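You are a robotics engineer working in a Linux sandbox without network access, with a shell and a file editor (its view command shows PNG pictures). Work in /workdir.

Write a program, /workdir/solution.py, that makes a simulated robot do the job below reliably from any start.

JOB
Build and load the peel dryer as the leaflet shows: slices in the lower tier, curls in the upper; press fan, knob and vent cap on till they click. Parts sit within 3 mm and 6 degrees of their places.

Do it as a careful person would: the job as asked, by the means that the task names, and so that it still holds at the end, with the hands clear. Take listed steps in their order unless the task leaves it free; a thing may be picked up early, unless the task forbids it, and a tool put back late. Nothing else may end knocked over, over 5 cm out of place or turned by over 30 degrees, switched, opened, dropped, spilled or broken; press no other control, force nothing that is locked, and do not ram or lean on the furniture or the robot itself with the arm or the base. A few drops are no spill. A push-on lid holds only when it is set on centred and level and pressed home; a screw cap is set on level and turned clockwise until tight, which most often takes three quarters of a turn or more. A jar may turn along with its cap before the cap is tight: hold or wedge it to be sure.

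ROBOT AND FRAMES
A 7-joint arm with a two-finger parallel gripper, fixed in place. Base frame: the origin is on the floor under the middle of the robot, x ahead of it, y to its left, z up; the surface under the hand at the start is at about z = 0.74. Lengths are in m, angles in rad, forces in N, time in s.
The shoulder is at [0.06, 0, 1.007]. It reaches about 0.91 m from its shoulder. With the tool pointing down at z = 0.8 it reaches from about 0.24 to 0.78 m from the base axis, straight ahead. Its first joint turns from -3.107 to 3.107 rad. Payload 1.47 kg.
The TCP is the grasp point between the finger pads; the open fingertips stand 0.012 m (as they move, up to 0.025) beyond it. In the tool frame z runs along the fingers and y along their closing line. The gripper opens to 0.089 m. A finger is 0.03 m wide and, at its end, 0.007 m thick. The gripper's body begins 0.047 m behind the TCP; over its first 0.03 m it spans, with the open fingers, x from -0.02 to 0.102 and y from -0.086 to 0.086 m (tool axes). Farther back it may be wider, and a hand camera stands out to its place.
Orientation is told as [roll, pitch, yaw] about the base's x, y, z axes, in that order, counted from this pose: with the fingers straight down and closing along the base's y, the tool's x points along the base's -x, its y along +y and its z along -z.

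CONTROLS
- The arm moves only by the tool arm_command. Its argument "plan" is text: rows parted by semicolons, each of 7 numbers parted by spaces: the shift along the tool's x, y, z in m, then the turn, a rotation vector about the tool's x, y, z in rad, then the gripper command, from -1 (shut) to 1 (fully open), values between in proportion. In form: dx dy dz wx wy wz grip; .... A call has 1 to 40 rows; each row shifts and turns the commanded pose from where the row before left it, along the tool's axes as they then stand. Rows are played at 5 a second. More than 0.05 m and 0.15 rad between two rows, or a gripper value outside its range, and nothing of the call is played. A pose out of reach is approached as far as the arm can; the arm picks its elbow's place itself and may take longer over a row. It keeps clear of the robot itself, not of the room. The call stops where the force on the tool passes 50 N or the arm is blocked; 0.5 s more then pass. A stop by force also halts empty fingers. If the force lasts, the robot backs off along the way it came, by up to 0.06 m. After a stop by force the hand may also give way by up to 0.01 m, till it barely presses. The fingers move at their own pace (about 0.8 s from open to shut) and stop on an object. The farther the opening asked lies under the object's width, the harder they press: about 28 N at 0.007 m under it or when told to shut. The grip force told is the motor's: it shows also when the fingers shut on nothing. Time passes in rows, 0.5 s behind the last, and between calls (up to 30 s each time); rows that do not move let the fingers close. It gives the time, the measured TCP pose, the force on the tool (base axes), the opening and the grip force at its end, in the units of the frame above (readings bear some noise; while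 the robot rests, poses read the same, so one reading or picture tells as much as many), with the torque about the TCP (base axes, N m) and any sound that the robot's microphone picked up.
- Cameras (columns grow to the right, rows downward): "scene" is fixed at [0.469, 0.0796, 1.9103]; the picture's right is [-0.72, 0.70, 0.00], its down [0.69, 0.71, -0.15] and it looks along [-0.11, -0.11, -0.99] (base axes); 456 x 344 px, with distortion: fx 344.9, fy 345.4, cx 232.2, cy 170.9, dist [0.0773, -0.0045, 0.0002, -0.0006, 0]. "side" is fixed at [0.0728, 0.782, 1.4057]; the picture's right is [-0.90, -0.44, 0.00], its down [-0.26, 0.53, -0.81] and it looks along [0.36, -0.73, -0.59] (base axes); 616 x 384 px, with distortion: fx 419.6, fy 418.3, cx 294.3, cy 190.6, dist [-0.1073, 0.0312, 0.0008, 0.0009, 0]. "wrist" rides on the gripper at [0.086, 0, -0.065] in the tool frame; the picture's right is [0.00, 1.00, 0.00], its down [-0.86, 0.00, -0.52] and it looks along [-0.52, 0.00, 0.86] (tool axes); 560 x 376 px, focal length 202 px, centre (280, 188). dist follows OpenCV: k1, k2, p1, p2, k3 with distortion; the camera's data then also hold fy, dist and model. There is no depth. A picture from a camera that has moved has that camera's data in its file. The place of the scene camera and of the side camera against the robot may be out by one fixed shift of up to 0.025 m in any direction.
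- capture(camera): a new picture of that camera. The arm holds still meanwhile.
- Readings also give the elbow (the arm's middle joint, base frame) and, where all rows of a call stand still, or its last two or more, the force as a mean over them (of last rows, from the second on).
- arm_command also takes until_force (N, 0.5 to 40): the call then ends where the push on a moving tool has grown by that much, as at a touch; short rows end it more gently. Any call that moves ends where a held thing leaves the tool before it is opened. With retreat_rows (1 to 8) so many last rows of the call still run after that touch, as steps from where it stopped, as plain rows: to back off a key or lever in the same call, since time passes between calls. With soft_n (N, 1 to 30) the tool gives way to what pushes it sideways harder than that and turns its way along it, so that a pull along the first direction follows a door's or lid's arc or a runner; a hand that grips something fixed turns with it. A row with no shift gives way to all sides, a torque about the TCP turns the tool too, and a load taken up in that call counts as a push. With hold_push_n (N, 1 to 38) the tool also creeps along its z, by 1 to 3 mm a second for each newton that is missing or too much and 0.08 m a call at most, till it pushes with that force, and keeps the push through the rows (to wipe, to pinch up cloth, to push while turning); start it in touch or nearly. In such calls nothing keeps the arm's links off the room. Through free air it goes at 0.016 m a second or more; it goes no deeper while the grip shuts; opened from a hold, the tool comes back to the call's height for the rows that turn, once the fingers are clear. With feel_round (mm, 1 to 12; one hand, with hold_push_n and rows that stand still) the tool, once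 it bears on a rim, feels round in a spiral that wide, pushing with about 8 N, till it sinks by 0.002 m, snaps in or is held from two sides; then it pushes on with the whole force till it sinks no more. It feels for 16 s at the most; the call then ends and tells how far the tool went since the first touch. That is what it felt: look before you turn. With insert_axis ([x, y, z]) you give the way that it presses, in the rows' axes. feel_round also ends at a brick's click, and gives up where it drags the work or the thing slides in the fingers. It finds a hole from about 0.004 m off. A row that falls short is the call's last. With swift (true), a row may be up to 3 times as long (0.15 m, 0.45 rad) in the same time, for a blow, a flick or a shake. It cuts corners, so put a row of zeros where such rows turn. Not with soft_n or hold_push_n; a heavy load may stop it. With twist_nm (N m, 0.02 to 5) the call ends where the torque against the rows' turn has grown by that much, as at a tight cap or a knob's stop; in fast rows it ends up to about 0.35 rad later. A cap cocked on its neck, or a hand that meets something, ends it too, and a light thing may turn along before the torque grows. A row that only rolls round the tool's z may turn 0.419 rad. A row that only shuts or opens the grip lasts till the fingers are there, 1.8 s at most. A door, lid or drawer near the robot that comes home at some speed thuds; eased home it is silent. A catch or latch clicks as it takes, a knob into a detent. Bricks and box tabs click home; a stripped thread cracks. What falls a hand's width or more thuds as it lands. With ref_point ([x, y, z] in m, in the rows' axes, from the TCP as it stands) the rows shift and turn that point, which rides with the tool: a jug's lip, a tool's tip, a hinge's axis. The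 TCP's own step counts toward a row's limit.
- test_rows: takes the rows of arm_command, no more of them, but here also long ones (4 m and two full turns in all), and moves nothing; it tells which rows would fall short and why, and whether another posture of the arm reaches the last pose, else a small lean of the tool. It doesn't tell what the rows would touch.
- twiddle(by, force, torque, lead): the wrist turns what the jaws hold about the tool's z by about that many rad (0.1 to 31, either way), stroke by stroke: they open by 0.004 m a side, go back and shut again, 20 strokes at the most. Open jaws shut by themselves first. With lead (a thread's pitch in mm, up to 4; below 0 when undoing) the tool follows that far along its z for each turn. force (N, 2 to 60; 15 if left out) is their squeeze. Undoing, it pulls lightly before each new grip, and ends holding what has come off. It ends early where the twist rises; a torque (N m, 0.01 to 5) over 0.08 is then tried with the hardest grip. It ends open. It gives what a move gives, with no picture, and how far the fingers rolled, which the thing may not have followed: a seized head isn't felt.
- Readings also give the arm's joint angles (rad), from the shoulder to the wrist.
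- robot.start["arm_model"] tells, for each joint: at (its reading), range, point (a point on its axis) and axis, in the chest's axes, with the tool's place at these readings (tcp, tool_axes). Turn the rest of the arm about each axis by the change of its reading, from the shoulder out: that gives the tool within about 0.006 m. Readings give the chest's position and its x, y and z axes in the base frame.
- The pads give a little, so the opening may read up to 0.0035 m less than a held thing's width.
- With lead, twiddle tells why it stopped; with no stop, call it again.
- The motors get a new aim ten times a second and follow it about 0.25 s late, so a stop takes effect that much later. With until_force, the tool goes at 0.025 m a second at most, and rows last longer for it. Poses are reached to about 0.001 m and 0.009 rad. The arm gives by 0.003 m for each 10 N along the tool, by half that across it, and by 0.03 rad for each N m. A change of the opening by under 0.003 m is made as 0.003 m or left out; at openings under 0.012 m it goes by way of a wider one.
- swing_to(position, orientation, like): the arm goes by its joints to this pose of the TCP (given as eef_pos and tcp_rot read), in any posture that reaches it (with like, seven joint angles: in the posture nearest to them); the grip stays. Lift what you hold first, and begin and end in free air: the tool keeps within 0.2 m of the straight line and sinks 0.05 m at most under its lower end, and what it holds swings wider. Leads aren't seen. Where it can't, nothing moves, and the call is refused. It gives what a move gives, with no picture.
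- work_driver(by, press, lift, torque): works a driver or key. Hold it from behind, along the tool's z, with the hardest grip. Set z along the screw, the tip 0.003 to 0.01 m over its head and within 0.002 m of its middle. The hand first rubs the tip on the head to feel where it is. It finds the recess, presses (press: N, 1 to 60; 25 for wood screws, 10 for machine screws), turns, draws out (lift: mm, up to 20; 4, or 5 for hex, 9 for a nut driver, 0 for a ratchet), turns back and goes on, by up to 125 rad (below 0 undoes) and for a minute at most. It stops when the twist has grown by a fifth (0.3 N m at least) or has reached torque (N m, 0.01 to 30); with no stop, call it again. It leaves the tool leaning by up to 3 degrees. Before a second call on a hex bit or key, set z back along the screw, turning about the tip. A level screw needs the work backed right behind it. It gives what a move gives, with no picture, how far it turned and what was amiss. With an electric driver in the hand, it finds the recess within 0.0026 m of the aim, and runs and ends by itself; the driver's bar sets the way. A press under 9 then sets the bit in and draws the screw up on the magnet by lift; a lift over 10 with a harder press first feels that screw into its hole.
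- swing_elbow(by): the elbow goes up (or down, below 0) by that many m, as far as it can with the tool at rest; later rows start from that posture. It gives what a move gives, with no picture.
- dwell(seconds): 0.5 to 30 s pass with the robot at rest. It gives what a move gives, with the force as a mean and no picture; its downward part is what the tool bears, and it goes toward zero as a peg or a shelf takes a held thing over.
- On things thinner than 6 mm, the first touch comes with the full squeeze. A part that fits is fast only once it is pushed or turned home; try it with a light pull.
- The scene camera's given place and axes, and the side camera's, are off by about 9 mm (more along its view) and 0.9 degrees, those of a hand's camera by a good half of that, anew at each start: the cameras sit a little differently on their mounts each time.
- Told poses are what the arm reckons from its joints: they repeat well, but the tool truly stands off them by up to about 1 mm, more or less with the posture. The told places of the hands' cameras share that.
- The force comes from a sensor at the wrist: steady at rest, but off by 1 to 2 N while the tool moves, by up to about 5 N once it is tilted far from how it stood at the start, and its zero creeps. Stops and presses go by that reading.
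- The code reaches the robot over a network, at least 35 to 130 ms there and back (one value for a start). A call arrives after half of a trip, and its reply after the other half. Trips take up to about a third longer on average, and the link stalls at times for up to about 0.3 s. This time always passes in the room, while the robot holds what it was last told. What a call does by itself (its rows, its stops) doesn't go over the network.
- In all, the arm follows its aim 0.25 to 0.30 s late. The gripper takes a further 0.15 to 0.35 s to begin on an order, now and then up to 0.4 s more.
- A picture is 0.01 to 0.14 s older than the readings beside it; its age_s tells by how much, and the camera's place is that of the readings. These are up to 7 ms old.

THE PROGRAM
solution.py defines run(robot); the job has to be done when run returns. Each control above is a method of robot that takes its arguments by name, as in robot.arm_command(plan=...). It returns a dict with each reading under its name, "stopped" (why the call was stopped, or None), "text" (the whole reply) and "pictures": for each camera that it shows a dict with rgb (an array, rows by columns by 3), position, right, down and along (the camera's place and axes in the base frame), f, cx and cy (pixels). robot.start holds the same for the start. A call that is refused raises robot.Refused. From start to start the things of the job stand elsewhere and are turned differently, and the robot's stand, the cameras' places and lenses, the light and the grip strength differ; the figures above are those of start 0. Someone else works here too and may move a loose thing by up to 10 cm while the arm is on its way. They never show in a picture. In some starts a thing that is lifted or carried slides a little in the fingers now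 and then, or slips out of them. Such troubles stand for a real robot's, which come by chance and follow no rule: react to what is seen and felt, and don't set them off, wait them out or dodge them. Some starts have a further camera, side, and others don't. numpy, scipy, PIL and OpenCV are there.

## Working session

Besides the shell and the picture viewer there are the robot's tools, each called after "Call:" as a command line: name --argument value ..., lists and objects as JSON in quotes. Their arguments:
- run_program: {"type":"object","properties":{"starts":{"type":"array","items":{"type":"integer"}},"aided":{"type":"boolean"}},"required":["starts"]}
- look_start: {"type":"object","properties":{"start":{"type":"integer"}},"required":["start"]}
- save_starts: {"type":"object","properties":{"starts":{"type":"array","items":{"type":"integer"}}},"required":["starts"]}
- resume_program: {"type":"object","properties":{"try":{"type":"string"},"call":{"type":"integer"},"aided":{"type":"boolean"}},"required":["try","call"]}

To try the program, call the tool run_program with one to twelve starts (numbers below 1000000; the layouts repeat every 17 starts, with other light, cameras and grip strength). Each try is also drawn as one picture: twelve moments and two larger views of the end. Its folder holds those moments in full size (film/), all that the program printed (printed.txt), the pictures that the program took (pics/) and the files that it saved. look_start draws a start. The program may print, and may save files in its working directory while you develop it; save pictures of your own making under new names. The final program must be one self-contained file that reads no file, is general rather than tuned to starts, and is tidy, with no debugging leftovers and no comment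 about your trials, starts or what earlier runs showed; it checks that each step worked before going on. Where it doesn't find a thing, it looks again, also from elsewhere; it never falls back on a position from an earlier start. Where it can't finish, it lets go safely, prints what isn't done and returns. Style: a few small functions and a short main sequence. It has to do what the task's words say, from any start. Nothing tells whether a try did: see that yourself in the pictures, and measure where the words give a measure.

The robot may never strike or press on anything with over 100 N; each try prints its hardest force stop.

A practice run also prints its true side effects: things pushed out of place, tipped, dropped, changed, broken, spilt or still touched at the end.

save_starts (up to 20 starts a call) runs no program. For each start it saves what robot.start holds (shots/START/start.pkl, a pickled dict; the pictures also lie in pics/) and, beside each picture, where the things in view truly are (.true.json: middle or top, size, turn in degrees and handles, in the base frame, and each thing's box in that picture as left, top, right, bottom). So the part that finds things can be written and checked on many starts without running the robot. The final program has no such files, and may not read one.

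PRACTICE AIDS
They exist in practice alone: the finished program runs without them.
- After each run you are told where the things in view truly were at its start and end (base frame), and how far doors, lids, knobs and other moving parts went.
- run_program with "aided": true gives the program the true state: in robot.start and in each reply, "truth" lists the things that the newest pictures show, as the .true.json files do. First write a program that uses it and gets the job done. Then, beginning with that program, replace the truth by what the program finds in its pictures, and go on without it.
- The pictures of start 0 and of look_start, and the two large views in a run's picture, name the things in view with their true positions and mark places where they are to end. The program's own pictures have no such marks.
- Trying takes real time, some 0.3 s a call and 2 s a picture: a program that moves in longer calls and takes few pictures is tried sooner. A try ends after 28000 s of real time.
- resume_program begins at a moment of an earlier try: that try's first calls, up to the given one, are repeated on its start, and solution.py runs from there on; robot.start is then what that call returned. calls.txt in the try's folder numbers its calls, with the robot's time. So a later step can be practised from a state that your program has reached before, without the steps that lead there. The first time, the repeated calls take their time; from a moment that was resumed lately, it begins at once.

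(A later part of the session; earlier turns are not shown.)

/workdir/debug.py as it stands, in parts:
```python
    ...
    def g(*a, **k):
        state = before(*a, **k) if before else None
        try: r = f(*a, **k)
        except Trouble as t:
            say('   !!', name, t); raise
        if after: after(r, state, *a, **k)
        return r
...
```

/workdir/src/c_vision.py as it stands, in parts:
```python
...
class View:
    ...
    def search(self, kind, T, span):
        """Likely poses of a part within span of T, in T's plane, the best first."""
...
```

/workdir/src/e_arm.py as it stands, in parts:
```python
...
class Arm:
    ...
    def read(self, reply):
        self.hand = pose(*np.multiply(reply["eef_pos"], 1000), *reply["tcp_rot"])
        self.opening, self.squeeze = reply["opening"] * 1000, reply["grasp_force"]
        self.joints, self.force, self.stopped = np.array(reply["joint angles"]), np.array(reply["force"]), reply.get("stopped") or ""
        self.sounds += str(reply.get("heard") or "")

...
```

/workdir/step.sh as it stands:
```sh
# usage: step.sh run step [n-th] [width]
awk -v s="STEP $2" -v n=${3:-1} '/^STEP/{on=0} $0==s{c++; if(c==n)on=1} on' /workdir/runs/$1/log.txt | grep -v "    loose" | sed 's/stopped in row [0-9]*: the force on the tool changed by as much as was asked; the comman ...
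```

Call:
run_program --starts '[124,128,126,125,139,140,141,142,143,144,145,146]' --aided true

```text
start 124: the program ran to its end; ended at 1307 s after 738 calls; force stops 0; side effects: dryer slice0 broken; picture: runs/037_start124/film.png
truly, at the start (base frame, m): peel dryer base middle [0.372, 0.326, 0.776], turned -44.0 degrees; air filter middle [0.742, 0.132, 0.775], turned -45.0 degrees; fan guard middle [0.175, 0.373, 0.756], turned -148.0 degrees; drying tier middle [0.066, 0.514, 0.768], turned -44.0 degrees; mandarin slice middle [0.424, 0.161, 0.759], turned -45.0 degrees; mandarin slice middle [0.48, 0.104, 0.759], turned -45.0 degrees; mandarin slice middle [0.537, 0.047, 0.759], turned -45.0 degrees; mandarin slice middle [0.593, -0.009, 0.759], turned -45.0 degrees; drying tier middle [0.307, 0.516, 0.768], turned -44.0 degrees; peel curl middle [0.394, 0.07, 0.755], turned 24.0 degrees; peel curl middle [0.532, 0.166, 0.759], turned 82.0 degrees; peel curl middle [0.601, 0.094, 0.759], turned 128.0 degrees; peel curl middle [0.694, 0.083, 0.759], turned -168.0 degrees; dryer lid middle [0.234, 0.688, 0.759], turned 155.0 degrees; fan middle [0.818, 0.288, 0.75], turned -123.0 degrees; vent cap middle [0.716, 0.282, 0.75], turned -117.0 degrees
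truly, at the end (base frame, m): peel dryer base middle [0.372, 0.326, 0.776], turned -44.0 degrees; air filter middle [0.44, 0.295, 0.773], turned -44.0 degrees; fan guard middle [0.383, 0.349, 0.796], turned -133.0 degrees; drying tier middle [0.383, 0.35, 0.86], turned -44.0 degrees; mandarin slice middle [0.341, 0.348, 0.816], turned 76.0 degrees; mandarin slice middle [0.385, 0.307, 0.816], turned -30.0 degrees; mandarin slice middle [0.382, 0.393, 0.816], turned 46.0 degrees; mandarin slice middle [0.427, 0.351, 0.816], turned -44.0 degrees; drying tier middle [0.384, 0.349, 0.826], turned -44.0 degrees; peel curl middle [0.384, 0.306, 0.857], turned -88.0 degrees; peel curl middle [0.383, 0.394, 0.857], turned 157.0 degrees; peel curl middle [0.427, 0.351, 0.857], turned 114.0 degrees; peel curl middle [0.34, 0.349, 0.857], turned 148.0 degrees; dryer lid middle [0.382, 0.35, 0.885], turned 136.0 degrees; fan middle [0.383, 0.349, 0.775], turned 58.0 degrees; vent cap middle [0.382, 0.35, 0.897], turned 64.0 degrees
Trying again: the fingers missed the slice.
Trying again: the fingers missed the slice.
Trying again: the slice is no longer in the fingers.
Trying again: the fingers missed the slice.
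Trying again: the fingers missed the slice.
The dryer is built and loaded.
real 1361 cpu 168 pics 132

start 128: the program ran to its end; ended at 1481 s after 802 calls; force stops 0; side effects: none; picture: runs/037_start128/film.png
truly, at the start (base frame, m): peel dryer base middle [0.525, 0.06, 0.776], turned -90.0 degrees; air filter middle [0.57, -0.325, 0.775], turned -89.0 degrees; fan guard middle [0.374, 0.257, 0.756], turned -90.0 degrees; drying tier middle [0.349, 0.478, 0.768], turned -45.0 degrees; mandarin slice middle [0.362, -0.082, 0.759], turned -89.0 degrees; mandarin slice middle [0.363, -0.162, 0.759], turned -89.0 degrees; mandarin slice middle [0.364, -0.242, 0.759], turned -89.0 degrees; mandarin slice middle [0.365, -0.322, 0.759], turned -89.0 degrees; drying tier middle [0.522, 0.248, 0.768], turned -90.0 degrees; peel curl middle [0.286, -0.083, 0.757], turned -97.0 degrees; peel curl middle [0.467, -0.121, 0.759], turned 3.0 degrees; peel curl middle [0.475, -0.182, 0.759], turned -144.0 degrees; peel curl middle [0.297, -0.183, 0.759], turned -5.0 degrees; dryer lid middle [0.576, 0.453, 0.759], turned 136.0 degrees; fan middle [0.596, -0.103, 0.758], turned 2.0 degrees; vent cap middle [0.59, -0.172, 0.758], turned 4.0 degrees
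truly, at the end (base frame, m): peel dryer base middle [0.525, 0.06, 0.776], turned -90.0 degrees; air filter middle [0.548, -0.011, 0.773], turned -90.0 degrees; fan guard middle [0.549, 0.067, 0.796], turned -90.0 degrees; drying tier middle [0.55, 0.067, 0.86], turned -91.0 degrees; mandarin slice middle [0.519, 0.036, 0.816], turned 31.0 degrees; mandarin slice middle [0.58, 0.097, 0.816], turned -45.0 degrees; mandarin slice middle [0.519, 0.099, 0.816], turned -180.0 degrees; mandarin slice middle [0.58, 0.036, 0.816], turned -76.0 degrees; drying tier middle [0.549, 0.067, 0.826], turned -90.0 degrees; peel curl middle [0.519, 0.097, 0.857], turned 108.0 degrees; peel curl middle [0.58, 0.098, 0.857], turned 78.0 degrees; peel curl middle [0.519, 0.036, 0.857], turned -72.0 degrees; peel curl middle [0.581, 0.036, 0.857], turned 70.0 degrees; dryer lid middle [0.549, 0.068, 0.885], turned 89.0 degrees; fan middle [0.549, 0.068, 0.775], turned 48.0 degrees; vent cap middle [0.549, 0.068, 0.897], turned 4.0 degrees
Trying again: the part slipped out of the fingers.
Trying again: the filter has to be set down and gripped anew.
Trying again: the fingers missed the slice.
Trying again: the fingers missed the curl.
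Trying again: the part slipped out of the fingers.
Trying again: the fingers missed the curl.
The dryer is built and loaded.
real 1579 cpu 313 pics 150

start 126: the program ran to its end; ended at 1207 s after 686 calls; force stops 0; side effects: none; picture: runs/037_start126/film.png
truly, at the start (base frame, m): peel dryer base middle [0.428, 0.373, 0.776], turned -40.0 degrees; air filter middle [0.749, 0.122, 0.775], turned -42.0 degrees; fan guard middle [0.172, 0.368, 0.756], turned 130.0 degrees; drying tier middle [0.075, 0.567, 0.768], turned 159.0 degrees; mandarin slice middle [0.429, 0.136, 0.759], turned -42.0 degrees; mandarin slice middle [0.489, 0.082, 0.759], turned -42.0 degrees; mandarin slice middle [0.548, 0.028, 0.759], turned -42.0 degrees; mandarin slice middle [0.607, -0.026, 0.759], turned -42.0 degrees; drying tier middle [0.304, 0.517, 0.768], turned -46.0 degrees; peel curl middle [0.515, 0.24, 0.759], turned -77.0 degrees; peel curl middle [0.588, 0.095, 0.759], turned 7.0 degrees; peel curl middle [0.556, -0.076, 0.759], turned 66.0 degrees; peel curl middle [0.38, 0.098, 0.759], turned -54.0 degrees; dryer lid middle [0.217, 0.735, 0.757], turned 108.0 degrees; fan middle [0.571, 0.288, 0.758], turned -42.0 degrees; vent cap middle [0.709, 0.288, 0.75], turned 103.0 degrees
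truly, at the end (base frame, m): peel dryer base middle [0.428, 0.373, 0.776], turned -40.0 degrees; air filter middle [0.497, 0.346, 0.773], turned -40.0 degrees; fan guard middle [0.437, 0.395, 0.796], turned 140.0 degrees; drying tier middle [0.438, 0.396, 0.86], turned 140.0 degrees; mandarin slice middle [0.394, 0.391, 0.816], turned -23.0 degrees; mandarin slice middle [0.48, 0.398, 0.816], turned -23.0 degrees; mandarin slice middle [0.434, 0.439, 0.816], turned -37.0 degrees; mandarin slice middle [0.441, 0.352, 0.816], turned 53.0 degrees; drying tier middle [0.438, 0.396, 0.826], turned -40.0 degrees; peel curl middle [0.394, 0.392, 0.857], turned -87.0 degrees; peel curl middle [0.434, 0.439, 0.857], turned 87.0 degrees; peel curl middle [0.44, 0.352, 0.857], turned 175.0 degrees; peel curl middle [0.481, 0.399, 0.857], turned -64.0 degrees; dryer lid middle [0.437, 0.397, 0.885], turned 50.0 degrees; fan middle [0.437, 0.396, 0.775], turned -67.0 degrees; vent cap middle [0.437, 0.397, 0.897], turned -162.0 degrees
Trying again: the fingers missed the slice.
Trying again: the fingers missed the slice.
Trying again: the fingers missed the slice.
The dryer is built and loaded.
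real 1303 cpu 149 pics 123

start 125: the program ran to its end; ended at 1132 s after 681 calls; force stops 0; side effects: dryer slice0 broken; picture: runs/037_start125/film.png
truly, at the start (base frame, m): peel dryer base middle [0.485, -0.035, 0.776], turned -90.0 degrees; air filter middle [0.555, -0.427, 0.775], turned -89.0 degrees; fan guard middle [0.368, 0.151, 0.756], turned 80.0 degrees; drying tier middle [0.346, 0.331, 0.768], turned -87.0 degrees; mandarin slice middle [0.347, -0.185, 0.759], turned -89.0 degrees; mandarin slice middle [0.348, -0.265, 0.759], turned -89.0 degrees; mandarin slice middle [0.349, -0.345, 0.759], turned -89.0 degrees; mandarin slice middle [0.35, -0.425, 0.759], turned -89.0 degrees; drying tier middle [0.526, 0.171, 0.768], turned -87.0 degrees; peel curl middle [0.418, -0.175, 0.759], turned -58.0 degrees; peel curl middle [0.468, -0.281, 0.759], turned 159.0 degrees; peel curl middle [0.474, -0.35, 0.759], turned -104.0 degrees; peel curl middle [0.47, -0.455, 0.759], turned 115.0 degrees; dryer lid middle [0.511, 0.368, 0.759], turned 173.0 degrees; fan middle [0.665, -0.347, 0.75], turned -110.0 degrees; vent cap middle [0.545, -0.185, 0.758], turned 21.0 degrees
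truly, at the end (base frame, m): peel dryer base middle [0.485, -0.035, 0.776], turned -90.0 degrees; air filter middle [0.509, -0.105, 0.773], turned -90.0 degrees; fan guard middle [0.509, -0.027, 0.796], turned 90.0 degrees; drying tier middle [0.509, -0.028, 0.86], turned -90.0 degrees; mandarin slice middle [0.48, 0.002, 0.816], turned -30.0 degrees; mandarin slice middle [0.541, -0.059, 0.816], turned -75.0 degrees; mandarin slice middle [0.541, 0.003, 0.816], turned 1.0 degrees; mandarin slice middle [0.48, -0.059, 0.816], turned 15.0 degrees; drying tier middle [0.51, -0.028, 0.826], turned -90.0 degrees; peel curl middle [0.477, 0.003, 0.857], turned -28.0 degrees; peel curl middle [0.539, -0.059, 0.857], turned 144.0 degrees; peel curl middle [0.478, -0.058, 0.857], turned -98.0 degrees; peel curl middle [0.539, 0.003, 0.857], turned -155.0 degrees; dryer lid middle [0.508, -0.027, 0.885], turned 90.0 degrees; fan middle [0.509, -0.027, 0.775], turned -125.0 degrees; vent cap middle [0.508, -0.027, 0.897], turned 81.0 degrees
Trying again: the part slipped out of the fingers.
Trying again: the fingers missed the slice.
Trying again: the fingers missed the curl.
The dryer is built and loaded.
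real 1246 cpu 142 pics 121

start 139: the program ran to its end; ended at 1215 s after 720 calls; force stops 0; side effects: none; picture: runs/037_start139/film.png
truly, at the start (base frame, m): peel dryer base middle [0.422, 0.018, 0.776], turned -89.0 degrees; air filter middle [0.568, -0.381, 0.775], turned -90.0 degrees; fan guard middle [0.367, 0.196, 0.756], turned -91.0 degrees; drying tier middle [0.325, 0.395, 0.768], turned -91.0 degrees; mandarin slice middle [0.363, -0.136, 0.759], turned -90.0 degrees; mandarin slice middle [0.363, -0.216, 0.759], turned -90.0 degrees; mandarin slice middle [0.363, -0.296, 0.759], turned -90.0 degrees; mandarin slice middle [0.363, -0.376, 0.759], turned -90.0 degrees; drying tier middle [0.537, 0.193, 0.768], turned -91.0 degrees; peel curl middle [0.296, -0.249, 0.759], turned -32.0 degrees; peel curl middle [0.469, -0.216, 0.759], turned -20.0 degrees; peel curl middle [0.481, -0.281, 0.759], turned -97.0 degrees; peel curl middle [0.482, -0.39, 0.759], turned 74.0 degrees; dryer lid middle [0.612, 0.373, 0.759], turned 84.0 degrees; fan middle [0.704, -0.287, 0.75], turned -149.0 degrees; vent cap middle [0.548, -0.27, 0.758], turned -170.0 degrees
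truly, at the end (base frame, m): peel dryer base middle [0.422, 0.018, 0.776], turned -89.0 degrees; air filter middle [0.448, -0.052, 0.773], turned -89.0 degrees; fan guard middle [0.446, 0.027, 0.796], turned -89.0 degrees; drying tier middle [0.446, 0.026, 0.86], turned -179.0 degrees; mandarin slice middle [0.476, 0.058, 0.816], turned 15.0 degrees; mandarin slice middle [0.477, -0.004, 0.816], turned -51.0 degrees; mandarin slice middle [0.415, -0.005, 0.816], turned 16.0 degrees; mandarin slice middle [0.415, 0.056, 0.816], turned 2.0 degrees; drying tier middle [0.447, 0.027, 0.826], turned -89.0 degrees; peel curl middle [0.414, 0.055, 0.857], turned -31.0 degrees; peel curl middle [0.476, 0.058, 0.857], turned 57.0 degrees; peel curl middle [0.416, -0.005, 0.857], turned 69.0 degrees; peel curl middle [0.478, -0.004, 0.857], turned 75.0 degrees; dryer lid middle [0.445, 0.027, 0.885], turned 91.0 degrees; fan middle [0.446, 0.027, 0.775], turned -29.0 degrees; vent cap middle [0.445, 0.027, 0.897], turned -141.0 degrees
Trying again: the fingers missed the slice.
Trying again: the part slipped out of the fingers.
Trying again: the fingers missed the slice.
Trying again: the fingers missed the curl.
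The dryer is built and loaded.
real 1313 cpu 153 pics 128

start 140: the program ran to its end; ended at 1124 s after 635 calls; force stops 0; side effects: none; picture: runs/037_start140/film.png
truly, at the start (base frame, m): peel dryer base middle [0.391, 0.279, 0.776], turned 128.0 degrees; air filter middle [0.774, 0.094, 0.775], turned -45.0 degrees; fan guard middle [0.224, 0.367, 0.756], turned -45.0 degrees; drying tier middle [0.057, 0.544, 0.768], turned -139.0 degrees; mandarin slice middle [0.456, 0.124, 0.759], turned -45.0 degrees; mandarin slice middle [0.512, 0.067, 0.759], turned -45.0 degrees; mandarin slice middle [0.568, 0.01, 0.759], turned -45.0 degrees; mandarin slice middle [0.624, -0.047, 0.759], turned -45.0 degrees; drying tier middle [0.344, 0.487, 0.768], turned -45.0 degrees; peel curl middle [0.556, 0.11, 0.759], turned 61.0 degrees; peel curl middle [0.62, 0.155, 0.759], turned 57.0 degrees; peel curl middle [0.499, -0.013, 0.759], turned -115.0 degrees; peel curl middle [0.701, -0.017, 0.759], turned 29.0 degrees; dryer lid middle [0.242, 0.612, 0.759], turned -128.0 degrees; fan middle [0.633, 0.264, 0.758], turned 70.0 degrees; vent cap middle [0.691, 0.215, 0.758], turned 61.0 degrees
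truly, at the end (base frame, m): peel dryer base middle [0.391, 0.279, 0.776], turned 129.0 degrees; air filter middle [0.329, 0.319, 0.773], turned -51.0 degrees; fan guard middle [0.379, 0.258, 0.796], turned -51.0 degrees; drying tier middle [0.377, 0.257, 0.86], turned 129.0 degrees; mandarin slice middle [0.373, 0.215, 0.816], turned 142.0 degrees; mandarin slice middle [0.382, 0.3, 0.816], turned -10.0 degrees; mandarin slice middle [0.421, 0.252, 0.816], turned -52.0 degrees; mandarin slice middle [0.334, 0.261, 0.816], turned -52.0 degrees; drying tier middle [0.378, 0.257, 0.826], turned -51.0 degrees; peel curl middle [0.382, 0.302, 0.857], turned 129.0 degrees; peel curl middle [0.421, 0.253, 0.857], turned 35.0 degrees; peel curl middle [0.373, 0.213, 0.857], turned -34.0 degrees; peel curl middle [0.334, 0.262, 0.857], turned 23.0 degrees; dryer lid middle [0.377, 0.258, 0.885], turned -141.0 degrees; fan middle [0.378, 0.257, 0.775], turned 109.0 degrees; vent cap middle [0.377, 0.258, 0.897], turned 128.0 degrees
Trying again: the fingers missed the slice.
The dryer is built and loaded.
real 1205 cpu 131 pics 111

start 141: the program ran to its end; ended at 1283 s after 758 calls; force stops 0; side effects: none; picture: runs/037_start141/film.png
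truly, at the start (base frame, m): peel dryer base middle [0.372, 0.326, 0.776], turned -44.0 degrees; air filter middle [0.742, 0.132, 0.775], turned -45.0 degrees; fan guard middle [0.175, 0.373, 0.756], turned -148.0 degrees; drying tier middle [0.066, 0.514, 0.768], turned -44.0 degrees; mandarin slice middle [0.424, 0.161, 0.759], turned -45.0 degrees; mandarin slice middle [0.48, 0.104, 0.759], turned -45.0 degrees; mandarin slice middle [0.537, 0.047, 0.759], turned -45.0 degrees; mandarin slice middle [0.593, -0.009, 0.759], turned -45.0 degrees; drying tier middle [0.307, 0.516, 0.768], turned -44.0 degrees; peel curl middle [0.394, 0.07, 0.755], turned 24.0 degrees; peel curl middle [0.532, 0.166, 0.759], turned 82.0 degrees; peel curl middle [0.601, 0.094, 0.759], turned 128.0 degrees; peel curl middle [0.694, 0.083, 0.759], turned -168.0 degrees; dryer lid middle [0.234, 0.688, 0.759], turned 155.0 degrees; fan middle [0.818, 0.288, 0.75], turned -123.0 degrees; vent cap middle [0.716, 0.282, 0.75], turned -117.0 degrees
truly, at the end (base frame, m): peel dryer base middle [0.372, 0.326, 0.776], turned -44.0 degrees; air filter middle [0.44, 0.295, 0.773], turned -44.0 degrees; fan guard middle [0.384, 0.349, 0.796], turned -133.0 degrees; drying tier middle [0.384, 0.348, 0.86], turned -44.0 degrees; mandarin slice middle [0.385, 0.305, 0.816], turned 150.0 degrees; mandarin slice middle [0.382, 0.391, 0.816], turned 60.0 degrees; mandarin slice middle [0.427, 0.351, 0.816], turned -44.0 degrees; mandarin slice middle [0.338, 0.347, 0.816], turned -44.0 degrees; drying tier middle [0.383, 0.349, 0.826], turned -44.0 degrees; peel curl middle [0.384, 0.304, 0.857], turned -76.0 degrees; peel curl middle [0.382, 0.392, 0.857], turned 158.0 degrees; peel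 curl middle [0.427, 0.35, 0.857], turned 115.0 degrees; peel curl middle [0.338, 0.346, 0.857], turned 145.0 degrees; dryer lid middle [0.383, 0.348, 0.885], turned 136.0 degrees; fan middle [0.383, 0.349, 0.775], turned 58.0 degrees; vent cap middle [0.383, 0.348, 0.897], turned 15.0 degrees
Trying again: the knob is not where it seemed.
Trying again: the fingers missed the slice.
Trying again: the part slipped out of the fingers.
Trying again: the part slipped out of the fingers.
The dryer is built and loaded.
real 1330 cpu 157 pics 137

start 142: the program ran to its end; ended at 1126 s after 650 calls; force stops 0; side effects: none; picture: runs/037_start142/film.png
truly, at the start (base frame, m): peel dryer base middle [0.485, -0.035, 0.776], turned -90.0 degrees; air filter middle [0.555, -0.427, 0.775], turned -89.0 degrees; fan guard middle [0.367, 0.151, 0.756], turned 80.0 degrees; drying tier middle [0.346, 0.331, 0.768], turned -87.0 degrees; mandarin slice middle [0.348, -0.185, 0.759], turned -89.0 degrees; mandarin slice middle [0.348, -0.265, 0.759], turned -89.0 degrees; mandarin slice middle [0.349, -0.345, 0.759], turned -89.0 degrees; mandarin slice middle [0.35, -0.425, 0.759], turned -89.0 degrees; drying tier middle [0.526, 0.171, 0.768], turned -87.0 degrees; peel curl middle [0.418, -0.175, 0.759], turned -58.0 degrees; peel curl middle [0.468, -0.281, 0.759], turned 159.0 degrees; peel curl middle [0.474, -0.35, 0.759], turned -104.0 degrees; peel curl middle [0.47, -0.455, 0.759], turned 115.0 degrees; dryer lid middle [0.511, 0.369, 0.759], turned 173.0 degrees; fan middle [0.665, -0.347, 0.75], turned -110.0 degrees; vent cap middle [0.546, -0.184, 0.758], turned 21.0 degrees
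truly, at the end (base frame, m): peel dryer base middle [0.485, -0.035, 0.776], turned -90.0 degrees; air filter middle [0.51, -0.106, 0.773], turned -90.0 degrees; fan guard middle [0.509, -0.027, 0.796], turned 90.0 degrees; drying tier middle [0.51, -0.027, 0.86], turned -180.0 degrees; mandarin slice middle [0.479, 0.003, 0.816], turned 105.0 degrees; mandarin slice middle [0.54, -0.057, 0.816], turned -75.0 degrees; mandarin slice middle [0.54, 0.004, 0.816], turned 6.0 degrees; mandarin slice middle [0.479, -0.058, 0.816], turned 15.0 degrees; drying tier middle [0.509, -0.027, 0.826], turned -90.0 degrees; peel curl middle [0.478, 0.004, 0.857], turned -27.0 degrees; peel curl middle [0.541, 0.004, 0.857], turned -127.0 degrees; peel curl middle [0.48, -0.058, 0.857], turned -16.0 degrees; peel curl middle [0.541, -0.057, 0.857], turned 115.0 degrees; dryer lid middle [0.509, -0.026, 0.885], turned 90.0 degrees; fan middle [0.509, -0.027, 0.775], turned -133.0 degrees; vent cap middle [0.509, -0.026, 0.897], turned 97.0 degrees
Trying again: the part slipped out of the fingers.
Trying again: the fingers missed the slice.
The dryer is built and loaded.
real 1221 cpu 135 pics 117

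start 143: the program ran to its end; ended at 1171 s after 672 calls; force stops 0; side effects: none; picture: runs/037_start143/film.png
truly, at the start (base frame, m): peel dryer base middle [0.428, 0.373, 0.776], turned -40.0 degrees; air filter middle [0.749, 0.122, 0.775], turned -42.0 degrees; fan guard middle [0.172, 0.368, 0.756], turned 130.0 degrees; drying tier middle [0.075, 0.567, 0.768], turned 159.0 degrees; mandarin slice middle [0.429, 0.136, 0.759], turned -42.0 degrees; mandarin slice middle [0.489, 0.082, 0.759], turned -42.0 degrees; mandarin slice middle [0.548, 0.028, 0.759], turned -42.0 degrees; mandarin slice middle [0.607, -0.026, 0.759], turned -42.0 degrees; drying tier middle [0.304, 0.517, 0.768], turned -46.0 degrees; peel curl middle [0.515, 0.24, 0.759], turned -77.0 degrees; peel curl middle [0.588, 0.095, 0.759], turned 7.0 degrees; peel curl middle [0.556, -0.076, 0.759], turned 66.0 degrees; peel curl middle [0.38, 0.098, 0.759], turned -54.0 degrees; dryer lid middle [0.217, 0.735, 0.757], turned 108.0 degrees; fan middle [0.571, 0.288, 0.758], turned -42.0 degrees; vent cap middle [0.709, 0.288, 0.75], turned 103.0 degrees
truly, at the end (base frame, m): peel dryer base middle [0.428, 0.373, 0.776], turned -40.0 degrees; air filter middle [0.497, 0.346, 0.773], turned -41.0 degrees; fan guard middle [0.437, 0.396, 0.796], turned 140.0 degrees; drying tier middle [0.438, 0.396, 0.86], turned 141.0 degrees; mandarin slice middle [0.395, 0.392, 0.816], turned -127.0 degrees; mandarin slice middle [0.482, 0.399, 0.816], turned -23.0 degrees; mandarin slice middle [0.435, 0.44, 0.816], turned -37.0 degrees; mandarin slice middle [0.443, 0.351, 0.816], turned 53.0 degrees; drying tier middle [0.438, 0.396, 0.826], turned -40.0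 degrees; peel curl middle [0.395, 0.391, 0.857], turned -85.0 degrees; peel curl middle [0.482, 0.399, 0.857], turned -2.0 degrees; peel curl middle [0.433, 0.44, 0.857], turned 176.0 degrees; peel curl middle [0.443, 0.353, 0.857], turned 27.0 degrees; dryer lid middle [0.436, 0.396, 0.885], turned 51.0 degrees; fan middle [0.437, 0.396, 0.775], turned -68.0 degrees; vent cap middle [0.436, 0.396, 0.897], turned -72.0 degrees
Trying again: the fingers missed the slice.
Trying again: the fingers missed the slice.
The dryer is built and loaded.
real 1261 cpu 143 pics 119

start 144: the program ran to its end; ended at 1138 s after 664 calls; force stops 0; side effects: none; picture: runs/037_start144/film.png
truly, at the start (base frame, m): peel dryer base middle [0.531, 0.344, 0.776], turned -36.0 degrees; air filter middle [0.883, 0.132, 0.775], turned -45.0 degrees; fan guard middle [0.278, 0.452, 0.756], turned -35.0 degrees; drying tier middle [0.168, 0.581, 0.768], turned -44.0 degrees; mandarin slice middle [0.565, 0.161, 0.759], turned -45.0 degrees; mandarin slice middle [0.622, 0.104, 0.759], turned -45.0 degrees; mandarin slice middle [0.678, 0.047, 0.759], turned -45.0 degrees; mandarin slice middle [0.735, -0.009, 0.759], turned -45.0 degrees; drying tier middle [0.45, 0.523, 0.768], turned -45.0 degrees; peel curl middle [0.64, 0.235, 0.759], turned -45.0 degrees; peel curl middle [0.672, 0.157, 0.759], turned -54.0 degrees; peel curl middle [0.642, -0.014, 0.759], turned 37.0 degrees; peel curl middle [0.733, 0.188, 0.759], turned -81.0 degrees; dryer lid middle [0.312, 0.668, 0.759], turned 127.0 degrees; fan middle [0.703, 0.288, 0.758], turned 168.0 degrees; vent cap middle [0.796, 0.25, 0.758], turned -4.0 degrees
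truly, at the end (base frame, m): peel dryer base middle [0.531, 0.344, 0.776], turned -36.0 degrees; air filter middle [0.602, 0.322, 0.773], turned -36.0 degrees; fan guard middle [0.538, 0.369, 0.796], turned -36.0 degrees; drying tier middle [0.538, 0.368, 0.86], turned -37.0 degrees; mandarin slice middle [0.582, 0.375, 0.816], turned -141.0 degrees; mandarin slice middle [0.494, 0.362, 0.816], turned -67.0 degrees; mandarin slice middle [0.545, 0.327, 0.816], turned -67.0 degrees; mandarin slice middle [0.532, 0.411, 0.816], turned 68.0 degrees; drying tier middle [0.538, 0.368, 0.826], turned -36.0 degrees; peel curl middle [0.494, 0.361, 0.857], turned -52.0 degrees; peel curl middle [0.581, 0.373, 0.857], turned -62.0 degrees; peel curl middle [0.544, 0.324, 0.857], turned 137.0 degrees; peel curl middle [0.532, 0.411, 0.857], turned 3.0 degrees; dryer lid middle [0.537, 0.368, 0.885], turned 143.0 degrees; fan middle [0.538, 0.368, 0.775], turned 148.0 degrees; vent cap middle [0.537, 0.368, 0.897], turned 35.0 degrees
Trying again: the slice is no longer in the fingers.
Trying again: the fingers missed the slice.
The dryer is built and loaded.
real 1256 cpu 146 pics 118

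start 145: the program ran to its end; ended at 1144 s after 686 calls; force stops 0; side effects: none; picture: runs/037_start145/film.png
truly, at the start (base frame, m): peel dryer base middle [0.525, 0.06, 0.776], turned -90.0 degrees; air filter middle [0.57, -0.325, 0.775], turned -89.0 degrees; fan guard middle [0.374, 0.257, 0.756], turned -90.0 degrees; drying tier middle [0.349, 0.478, 0.768], turned -45.0 degrees; mandarin slice middle [0.362, -0.082, 0.759], turned -89.0 degrees; mandarin slice middle [0.363, -0.162, 0.759], turned -89.0 degrees; mandarin slice middle [0.364, -0.242, 0.759], turned -89.0 degrees; mandarin slice middle [0.365, -0.322, 0.759], turned -89.0 degrees; drying tier middle [0.522, 0.248, 0.768], turned -90.0 degrees; peel curl middle [0.286, -0.083, 0.757], turned -97.0 degrees; peel curl middle [0.467, -0.121, 0.759], turned 3.0 degrees; peel curl middle [0.475, -0.182, 0.759], turned -144.0 degrees; peel curl middle [0.297, -0.183, 0.759], turned -5.0 degrees; dryer lid middle [0.576, 0.453, 0.759], turned 136.0 degrees; fan middle [0.596, -0.103, 0.758], turned 2.0 degrees; vent cap middle [0.59, -0.172, 0.758], turned 4.0 degrees
truly, at the end (base frame, m): peel dryer base middle [0.525, 0.06, 0.776], turned -90.0 degrees; air filter middle [0.549, -0.01, 0.773], turned -90.0 degrees; fan guard middle [0.549, 0.068, 0.796], turned -90.0 degrees; drying tier middle [0.549, 0.067, 0.86], turned -91.0 degrees; mandarin slice middle [0.582, 0.098, 0.816], turned 32.0 degrees; mandarin slice middle [0.519, 0.037, 0.816], turned -45.0 degrees; mandarin slice middle [0.58, 0.037, 0.816], turned -90.0 degrees; mandarin slice middle [0.519, 0.099, 0.816], turned -90.0 degrees; drying tier middle [0.55, 0.067, 0.826], turned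 -90.0 degrees; peel curl middle [0.578, 0.034, 0.857], turned -120.0 degrees; peel curl middle [0.58, 0.097, 0.857], turned 78.0 degrees; peel curl middle [0.517, 0.036, 0.857], turned -71.0 degrees; peel curl middle [0.518, 0.099, 0.857], turned 70.0 degrees; dryer lid middle [0.548, 0.068, 0.885], turned 89.0 degrees; fan middle [0.549, 0.068, 0.775], turned 46.0 degrees; vent cap middle [0.548, 0.068, 0.897], turned 18.0 degrees
Trying again: the fan is not where it seemed.
The dryer is built and loaded.
real 1256 cpu 140 pics 123

start 146: the program ran to its end; ended at 1162 s after 667 calls; force stops 0; side effects: none; picture: runs/037_start146/film.png
truly, at the start (base frame, m): peel dryer base middle [0.487, -0.045, 0.776], turned -89.0 degrees; air filter middle [0.568, -0.431, 0.775], turned -90.0 degrees; fan guard middle [0.33, 0.136, 0.756], turned 85.0 degrees; drying tier middle [0.367, 0.357, 0.768], turned 107.0 degrees; mandarin slice middle [0.363, -0.186, 0.759], turned -90.0 degrees; mandarin slice middle [0.363, -0.266, 0.759], turned -90.0 degrees; mandarin slice middle [0.363, -0.346, 0.759], turned -90.0 degrees; mandarin slice middle [0.363, -0.426, 0.759], turned -90.0 degrees; drying tier middle [0.538, 0.151, 0.768], turned -90.0 degrees; peel curl middle [0.438, -0.424, 0.759], turned 9.0 degrees; peel curl middle [0.487, -0.24, 0.759], turned 33.0 degrees; peel curl middle [0.468, -0.345, 0.759], turned 50.0 degrees; peel curl middle [0.283, -0.252, 0.756], turned -51.0 degrees; dryer lid middle [0.549, 0.328, 0.759], turned 5.0 degrees; fan middle [0.731, -0.344, 0.75], turned 178.0 degrees; vent cap middle [0.587, -0.247, 0.758], turned -93.0 degrees
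truly, at the end (base frame, m): peel dryer base middle [0.487, -0.045, 0.776], turned -89.0 degrees; air filter middle [0.512, -0.115, 0.773], turned -89.0 degrees; fan guard middle [0.512, -0.036, 0.796], turned -179.0 degrees; drying tier middle [0.512, -0.038, 0.86], turned 91.0 degrees; mandarin slice middle [0.542, -0.069, 0.816], turned -103.0 degrees; mandarin slice middle [0.479, -0.007, 0.816], turned -75.0 degrees; mandarin slice middle [0.542, -0.006, 0.816], turned 91.0 degrees; mandarin slice middle [0.48, -0.068, 0.816], turned -75.0 degrees; drying tier middle [0.511, -0.038, 0.826], turned -89.0 degrees; peel curl middle [0.541, -0.006, 0.857], turned 101.0 degrees; peel curl middle [0.544, -0.068, 0.857], turned 19.0 degrees; peel curl middle [0.481, -0.008, 0.857], turned 50.0 degrees; peel curl middle [0.482, -0.07, 0.857], turned 26.0 degrees; dryer lid middle [0.511, -0.037, 0.885], turned 1.0 degrees; fan middle [0.511, -0.037, 0.775], turned -151.0 degrees; vent cap middle [0.511, -0.037, 0.897], turned -62.0 degrees
Trying again: the fingers missed the fan.
Trying again: the fingers missed the slice.
Trying again: the fingers missed the slice.
The dryer is built and loaded.
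real 1231 cpu 137 pics 120
```

```bash
cd /workdir
grep ^END runs/037_*/log.txt | cut -c10-230; cat > ev.py <<'E'
import glob,re,sys
for d in sorted(glob.glob('runs/0[0-9][0-9]_*')):
    if int(d[5:8]) not in map(int,sys.argv[1:]): continue
    try: L=open(d+'/log.txt').read().split('\n')
    except: continue
    step=None; out=[]; cur=None
    for l in L:
        if l.startswith('STEP'): step=l[5:]
        if l.startswith('  take'): cur=[step[:2]]; out.append(cur); ph='t'; where=''
        if l.startswith('  seat_part'): ph='s'
        if cur is None: continue
        m=re.match(r'\s+grip plan (\[.*?\]) part (\[.*?\])',l)
        if m: g,p=eval(m[1]),eval(m[2]); where=f'@{p[0]:.0f},{p[1]:.0f},a{(g[5]+p[5])%180:.0f}'
        if 'left the tool' in l: cur.append('!'+ph)
        m=re.match(r'\s+grip ([\d.-]+) -> ([\d.]+) ([\d.]+)',l)
        if m and step in('slice','curl') and float(m[1])<(48.5 if step=='slice' else 38.5) and float(m[1])>20: cur.append(f'{m[1]}>{m[2]}/{m[3]}')
        m=re.search(r'open ([\d.]+) ([\d.]+) true',l)
        if m and step in('slice','curl') and not any(c[0]=='h' for c in cur[1:]): cur.append(f'h{m[1]}/{m[2]}')
        if '!!' in l and 'watch' in l or 'slipped' in l: cur.append('LOST')
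        if '!! take' in l: cur.append('MISS')
        if l.startswith('  seat_part') or '!! take' in l: cur[0]+=where
    print(d[5:]); [print('    ',' '.join(c)) for c in out if c[0][:2]=='sl' or any(x[0] in '!LM' for x in c)]
E
python ev.py 37
```

```text
start124/log.txt:END filter 1.0; fan 0.2; guard 0.2; tier 1.1 1.2; slice 1.9/0.9 2.4/1.8 0.4/1.2 1.4/1.5; curl 1.1/0.3 1.6/0.8 1.4/0.3 1.3/0.9; lid 1.5; cap 1.5
start125/log.txt:END filter 0.7; fan 0.0; guard 0.0; tier 1.4 1.0; slice 2.8/1.4 1.4/0.0 1.4/0.0 2.2/1.0; curl 1.4/1.0 1.4/1.0 0.0/1.0 1.4/1.0; lid 1.0; cap 1.0
start126/log.txt:END filter 0.6; fan 0.6; guard 1.6; tier 0.9 0.9; slice 1.7/1.2 2.5/2.5 1.3/0.7 0.9/0.9; curl 0.8/0.4 1.3/0.7 1.4/1.8 1.3/1.1; lid 0.6; cap 0.6
start128/log.txt:END filter 1.0; fan 0.0; guard 1.0; tier 1.0 1.4; slice 1.4/1.0 2.0/1.0 1.0/1.4 1.0/0.0; curl 2.2/1.0 1.0/1.0 1.4/0.0 1.4/0.0; lid 0.0; cap 0.0
start139/log.txt:END filter 0.8; fan 0.6; guard 0.6; tier 1.3 0.4; slice 0.3/1.5 0.4/1.6 0.4/1.6 1.1/1.5; curl 1.9/1.5 0.3/0.6 0.6/0.7 0.6/0.6; lid 1.0; cap 1.0
start140/log.txt:END filter 1.2; fan 0.9; guard 1.6; tier 0.9 0.8; slice 0.9/1.7 1.3/0.8 1.1/0.7 1.3/0.7; curl 0.7/1.5 0.1/0.7 1.1/0.7 0.3/0.7; lid 0.5; cap 0.5
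start141/log.txt:END filter 1.0; fan 0.2; guard 1.1; tier 0.2 1.4; slice 1.3/1.2 1.7/1.8 1.4/1.2 1.5/1.7; curl 1.0/0.8 0.7/1.2 0.5/1.5 2.3/2.5; lid 0.8; cap 0.8
start142/log.txt:END filter 1.0; fan 0.0; guard 0.0; tier 0.0 1.0; slice 1.4/1.4 1.0/1.0 0.0/0.0 1.0/1.0; curl 0.0/1.0 1.0/0.0 2.0/1.0 1.4/1.0; lid 1.0; cap 1.0
start143/log.txt:END filter 0.6; fan 0.6; guard 0.6; tier 0.9 0.9; slice 1.5/0.7 1.7/0.9 1.5/0.9 2.6/1.8; curl 2.2/1.4 1.7/0.9 0.5/1.2 1.9/1.4; lid 1.4; cap 1.4
start144/log.txt:END filter 0.3; fan 0.6; guard 1.1; tier 0.6 0.6; slice 0.1/0.7 1.5/1.1 2.2/2.3 0.5/0.9; curl 1.4/0.7 2.2/1.9 1.7/1.1 0.5/0.9; lid 1.6; cap 1.6
start145/log.txt:END filter 0.7; fan 0.0; guard 0.0; tier 1.4 1.0; slice 2.2/1.0 1.0/1.0 0.0/1.4 1.0/1.0; curl 3.6/2.8 2.0/1.0 1.4/1.0 0.0/1.0; lid 1.0; cap 1.0
start146/log.txt:END filter 0.4; fan 0.4; guard 1.3; tier 1.4 1.8; slice 2.0/0.8 0.9/0.7 1.2/0.7 0.4/1.6; curl 1.0/1.5 1.9/0.6 2.5/0.7 2.5/0.6; lid 0.4; cap 0.4
037_start124
     sl@424,160,a15 !t 47.7>56.4/1.3 MISS
     sl@480,104,a165 !t 47.7>47.6/0.1 MISS
     sl@424,160,a105 !t 47.2>52.8/1.2 44.1>44.4/0.0 LOST
     sl@480,102,a75 47.2>47.6/3.5 h47.6/3.5
     sl@423,163,a105 46.7>46.4/0.5 MISS
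     sl@537,47,a0 47.7>48.4/2.5 h48.4/2.5
     sl@422,160,a0 !t 46.2>48.8/0.0 MISS
     sl@593,-9,a0 47.7>48.0/3.5 h48.0/3.2
     sl@424,162,a60 45.7>46.0/0.6 h46.0/0.6
037_start125
     fa@665,-348,a150 !s LOST
     sl@348,-185,a165 !t 47.7>47.2/0.0 MISS
     sl@348,-265,a120 47.7>48.4/2.2 h48.4/2.0
     sl@348,-184,a75 47.2>48.0/1.6 h48.0/1.9
     sl@349,-345,a135 !t 47.7>49.6/1.7 h48.4/2.2
     sl@350,-425,a120 47.7>48.0/2.3 h48.0/1.9
     cu@474,-350,a135 !t 37.5>35.6/21.7 MISS
     cu@470,-456,a135 !t 37.5>38.8/4.1 h38.4/2.7
037_start126
     sl@430,135,a15 !t 47.7>57.2/0.0 MISS
     sl@489,81,a165 47.7>48.4/1.8 h48.4/2.4
     sl@429,135,a90 !t 47.2>54.0/0.6 MISS
     sl@548,28,a0 !t 47.7>48.4/0.9 MISS
     sl@428,136,a165 46.7>47.6/3.2 h47.6/2.5
     sl@606,-26,a0 47.7>48.0/3.2 h48.0/3.7
     sl@548,27,a90 47.2>48.0/3.7 h48.0/2.9
     cu@555,-77,a165 !t 37.5>42.8/1.8 h38.0/2.6
037_start128
     fi@570,-325,a0 !s LOST LOST
     sl@362,-82,a105 47.7>47.6/2.6 h47.6/3.4
     sl@363,-162,a0 47.7>48.4/2.2 h48.4/2.5
     sl@364,-242,a135 !t 47.7>57.6/0.1 MISS
     sl@365,-322,a120 47.7>48.0/2.3 h48.0/2.1
     sl@363,-243,a45 47.2>48.4/2.6 h48.4/2.4
     cu@291,-83,a166 37.5>37.2/0.4 MISS
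     cu@290,-83,a178 37.0>38.4/3.7 !s 33.9>33.5/0.1 LOST
     cu@561,-136,a150 !t 37.5>40.8/0.0 MISS
037_start139
     sl@364,-136,a120 47.7>48.1/2.0 h48.1/2.2
     sl@364,-215,a0 !t 47.7>51.3/0.4 MISS
     sl@364,-296,a120 47.7>48.3/2.0 h48.3/1.3
     sl@363,-215,a90 47.2>48.3/2.8 !s 44.1>43.9/0.1 LOST
     sl@530,-63,a135 47.7>48.1/1.6 h48.1/1.6
     sl@364,-376,a135 !t 47.7>47.1/0.0 MISS
     sl@364,-375,a45 47.2>48.3/1.9 h48.3/2.4
     cu@482,-280,a150 !t 37.5>46.7/0.9 MISS
037_start140
     sl@456,125,a165 !t 47.7>57.3/0.0 MISS
     sl@512,68,a45 47.7>48.7/2.1 h48.4/2.4
     sl@456,126,a75 47.2>48.4/2.3 h48.4/2.1
     sl@568,11,a0 47.7>48.7/2.5 h48.7/2.2
     sl@624,-46,a0 47.7>48.4/2.4 h48.4/1.9
037_start141
     kn@614,271,a139 MISS
     sl@424,161,a165 !t 47.7>57.1/0.1 MISS
     sl@480,104,a165 47.7>47.9/2.8 h47.9/2.1
     sl@424,162,a75 47.2>47.9/1.8 h47.9/2.3
     sl@537,48,a0 47.7>48.7/1.6 h48.7/2.3
     sl@593,-9,a0 47.7>48.7/1.7 h48.4/1.5
     li@233,688,a65 !s LOST
     li@198,566,a60 !s LOST
037_start142
     fa@665,-347,a150 !s LOST
     sl@348,-185,a30 !t 47.7>57.2/0.1 MISS
     sl@348,-265,a120 !t 47.7>48.4/1.9 h48.4/1.2
     sl@348,-185,a120 47.2>48.4/1.8 h48.4/1.5
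     sl@349,-345,a135 47.7>48.8/2.2 h48.4/1.6
     sl@350,-425,a120 47.7>48.4/2.0 h48.4/2.2
037_start143
     sl@430,136,a15 !t 47.7>49.3/0.2 MISS
     sl@489,82,a165 47.7>48.3/1.7 h48.3/1.9
     sl@430,135,a90 47.2>48.3/2.3 h48.3/2.2
     sl@548,28,a0 !t 47.7>54.2/2.2 MISS
     sl@608,-25,a0 47.7>47.9/3.0 h47.9/2.8
     sl@548,29,a90 47.2>47.9/3.0 h47.9/3.9
037_start144
     sl@564,161,a15 !t 47.7>51.5/1.7 44.6>44.5/0.1 LOST
     sl@621,104,a30 47.7>48.4/1.4 h48.4/1.6
     sl@565,160,a105 47.2>48.4/2.1 h48.1/1.5
     sl@678,48,a30 !t 47.7>54.1/1.6 MISS
     sl@734,-9,a165 47.7>48.4/2.3 h48.4/2.2
     sl@678,47,a120 47.2>48.1/2.4 h48.1/1.7
037_start145
     fa@596,-103,a165 MISS
     sl@362,-82,a105 47.7>48.5/2.7 h48.1/1.9
     sl@363,-162,a0 47.7>48.8/1.4 h48.8/1.2
     sl@364,-242,a135 47.7>48.8/2.4 h48.8/1.6
     sl@365,-322,a135 47.7>48.5/2.5 h48.5/1.7
037_start146
     fa@732,-344,a15 MISS
     sl@363,-186,a150 47.7>47.6/3.5 h47.6/3.4
     sl@363,-266,a120 47.7>48.4/2.0 h48.4/2.6
     sl@363,-346,a135 !t 47.7>53.2/1.8 MISS
     sl@363,-426,a120 !t 47.7>49.7/1.3 MISS
     sl@364,-345,a45 47.2>48.4/2.4 h48.4/2.8
     sl@362,-426,a30 47.2>48.0/2.1 h48.0/2.2
```

```bash
cd /workdir && cp solution.py old/solution_037.py; sh step.sh 037_start124 slice 1 170 | head -14; sed -n '255,266p' runs/037_start124/calls.txt
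```

```text
STEP slice
  take call 246
    grip plan [-10.6,-2.8,24.3,-0.0,0.0,-165.0] part [424.1,160.6,754.3,-0.0,0.0,-0.0] cpu 1.5
    pic 38 call 249 t 450.5 [365.0,144.7,928.7,-0.2,-0.1,-165.2]
      grip 59 -> 59.2 0.0
    grip plan [-10.6,-2.8,24.3,-0.0,0.0,-165.0] part [424.1,160.6,754.3,-0.0,0.0,-0.0] cpu 1.2
    pic 39 call 253 t 456.8 [413.5,157.8,823.3,-0.2,-0.1,-165.2]
    grip plan [-10.6,-2.8,24.3,0.0,0.0,-165.0] part [423.6,160.5,755.3,0.0,-0.0,-0.0] cpu 0.9
      move (2.5,) 5N True left [-0.2,0.3,-0.2] F [-0.4,-0.3,-0.1]
       stopped in row 3: the held thing left the tool; the commanded pose is now the measured one [-0.3,-0.1,0.0] [0.03,-0.05,0.0]
      grip 47.7 -> 56.4 1.3
   !! take the fingers missed the slice
  recover call 256
  let_go call 256
255 462.5 s arm_command
256 464.7 s arm_command
257 466.5 s arm_command
258 468.2 s arm_command
259 469.9 s arm_command
260 471.9 s swing_to
261 473.0 s dwell
262 473.1 s capture
263 475.2 s swing_to
264 476.3 s dwell
265 476.4 s capture
266 480.2 s swing_to
```

```bash
cd /workdir && cat > solution.py <<'E'
import numpy as np
def run(robot):
    def rows(w, n=3, dz=0):
        r = robot.arm_command(plan='; '.join([f'0 0 {dz/n/1e3} 0 0 0 {w / 44.5 - 1}'] * n))
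        return r
    def s(r): return f"{r['opening']*1000:.1f}/{r['grasp_force']}{'!' if r.get('stopped') else ''}"
    def cycle(w, n=3):
        t = rows(59)['time']; r = rows(w, n)
        return f"{r['time']-t:.1f}s " + s(r) + ' ' + ' '.join(s(robot.dwell(seconds=0.5)) for _ in range(2))
    r = rows(47.7); print(r['text'][:700]); print([s(robot.dwell(seconds=0.5)) for _ in range(3)])
    rows(59); rows(59, 6, -30)
    print('air', ' | '.join(cycle(47.7) for _ in range(14)))
    rows(59); rows(59, 6, 30)
    print('slice', ' | '.join(cycle(w) for w in [47.7] * 4 + [46.5] * 6 + [45] * 6 + [43] * 6))
E
```

```text
(no output)
```

Call:
resume_program --try "037_start124" --call 255

```text
start 124: the program ran to its end; ended at 674 s after 152 calls; force stops 0; side effects: dryer slice0 broken; dryer slice0 is still touched; picture: runs/038_start124/film.png
truly, at the start (base frame, m): peel dryer base middle [0.372, 0.326, 0.776], turned -44.0 degrees; air filter middle [0.742, 0.132, 0.775], turned -45.0 degrees; fan guard middle [0.175, 0.373, 0.756], turned -148.0 degrees; drying tier middle [0.066, 0.514, 0.768], turned -44.0 degrees; mandarin slice middle [0.424, 0.161, 0.759], turned -45.0 degrees; mandarin slice middle [0.48, 0.104, 0.759], turned -45.0 degrees; mandarin slice middle [0.537, 0.047, 0.759], turned -45.0 degrees; mandarin slice middle [0.593, -0.009, 0.759], turned -45.0 degrees; drying tier middle [0.307, 0.516, 0.768], turned -44.0 degrees; peel curl middle [0.394, 0.07, 0.755], turned 24.0 degrees; peel curl middle [0.532, 0.166, 0.759], turned 82.0 degrees; peel curl middle [0.601, 0.094, 0.759], turned 128.0 degrees; peel curl middle [0.694, 0.083, 0.759], turned -168.0 degrees; dryer lid middle [0.234, 0.688, 0.759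], turned 155.0 degrees; fan middle [0.818, 0.288, 0.75], turned -123.0 degrees; vent cap middle [0.716, 0.282, 0.75], turned -117.0 degrees
truly, at the end (base frame, m): peel dryer base middle [0.372, 0.326, 0.776], turned -44.0 degrees; air filter middle [0.44, 0.295, 0.773], turned -44.0 degrees; fan guard middle [0.383, 0.349, 0.796], turned -133.0 degrees; drying tier middle [0.066, 0.514, 0.768], turned -44.0 degrees; mandarin slice middle [0.424, 0.16, 0.759], turned -45.0 degrees; mandarin slice middle [0.48, 0.104, 0.759], turned -45.0 degrees; mandarin slice middle [0.537, 0.047, 0.759], turned -45.0 degrees; mandarin slice middle [0.593, -0.009, 0.759], turned -45.0 degrees; drying tier middle [0.384, 0.35, 0.826], turned -44.0 degrees; peel curl middle [0.394, 0.07, 0.755], turned 24.0 degrees; peel curl middle [0.532, 0.166, 0.759], turned 82.0 degrees; peel curl middle [0.601, 0.094, 0.759], turned 128.0 degrees; peel curl middle [0.694, 0.083, 0.759], turned -168.0 degrees; dryer lid middle [0.234, 0.688, 0.759], turned 155.0 degrees; fan middle [0.383, 0.349, 0.775], turned 58.0 degrees; vent cap middle [0.716, 0.282, 0.75], turned -117.0 degrees
time: 464.6
eef_pos: [0.4134, 0.1578, 0.7797]
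tcp_rot: [-0.004, -0.004, -2.883]
force: [-0.4, -0.1, 0.0]
mean force: [-0.42, -0.18, 0.13]
torque: [0.04, -0.06, 0.0]
opening: 0.0568
grasp_force: 1.8
joint angles: [0.414, 0.103, 0.005, 2.55, 0.005, 0.49, 0.155]
elbow: [0.1352, 0.033, 1.293]
joints allow a turn about the tool's z of: [2.967, -3.316]
chest position: [-0.0, -0.0, 1.007]
chest axes: [[1.0, 0.0, 0.0], [0.0, 1.0, 0.0], [0.0, 0.0, 1.0]]
stopped in row 3: the held thing left the tool; the commanded pose is now the measured one
['48.0/0.0', '48.0/0.0', '48.0/0.0']
air 1.6s 48.0/0.2 48.0/0.1 48.0/0.1 | 1.7s 48.0/0.1 48.0/0.2 48.0/0.0 | 1.6s 48.0/0.0 48.0/0.2 48.0/0.1 | 1.7s 48.0/0.1 48.0/0.1 48.0/0.1 | 1.6s 48.0/0.0 48.0/0.1 48.0/0.0 | 1.7s 48.0/0.1 48.0/0.1 48.0/0.0 | 1.5s 48.0/0.0 48.0/0.0 48.0/0.1 | 1.6s 48.0/0.0 48.0/0.0 48.0/0.1 | 1.7s 48.0/0.1 48.0/0.1 48.0/0.0 | 1.6s 48.0/0.1 48.0/0.1 48.0/0.1 | 1.7s 48.0/0.0 48.0/0.1 48.0/0.1 | 1.6s 48.0/0.1 48.0/0.1 48.0/0.1 | 1.6s 48.0/0.1 48.0/0.1 48.0/0.0 | 1.6s 48.0/0.0 48.0/0.1 48.0/0.0
slice 1.7s 48.0/0.1 48.0/0.0 48.0/0.1 | 1.6s 48.0/0.1 48.0/0.0 48.0/0.2 | 1.6s 48.0/0.1 48.0/0.0 48.0/0.1 | 1.7s 48.0/0.0 48.0/0.0 48.0/0.1 | 1.6s 46.4/1.1 46.4/1.3 46.4/1.2 | 1.7s 46.7/0.6 46.7/0.6 46.7/0.6 | 1.6s 47.2/0.6 47.2/0.8 47.2/1.1 | 1.7s 46.4/1.4 46.4/1.0 46.4/1.1 | 1.6s 46.7/0.9 46.7/0.5 46.7/0.4 | 1.8s 47.2/1.0 47.2/0.8 47.2/1.1 | 1.7s 45.6/3.5 45.6/4.2 45.6/3.0 | 2.2s 45.6/3.3 45.6/3.9 45.6/3.4 | 1.7s 45.6/3.9 45.6/3.8 45.6/3.7 | 1.8s 45.6/3.6 45.6/3.3 45.6/3.8 | 2.0s 45.6/3.5 45.6/3.5 45.6/3.7 | 2.1s 54.8/0.0! 45.6/0.6 45.6/0.7 | 1.8s 43.6/3.9 43.6/3.5 43.6/3.9 | 2.1s 43.6/3.6 43.6/3.7 43.6/3.6 | 1.8s 43.6/3.8 43.6/3.8 43.6/3.9 | 1.7s 43.6/4.1 43.6/3.9 43.6/3.4 | 1.6s 43.6/3.0 43.6/3.5 43.6/3.7 | 1.9s 43.6/3.7 43.6/3.6 43.6/4.1
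```

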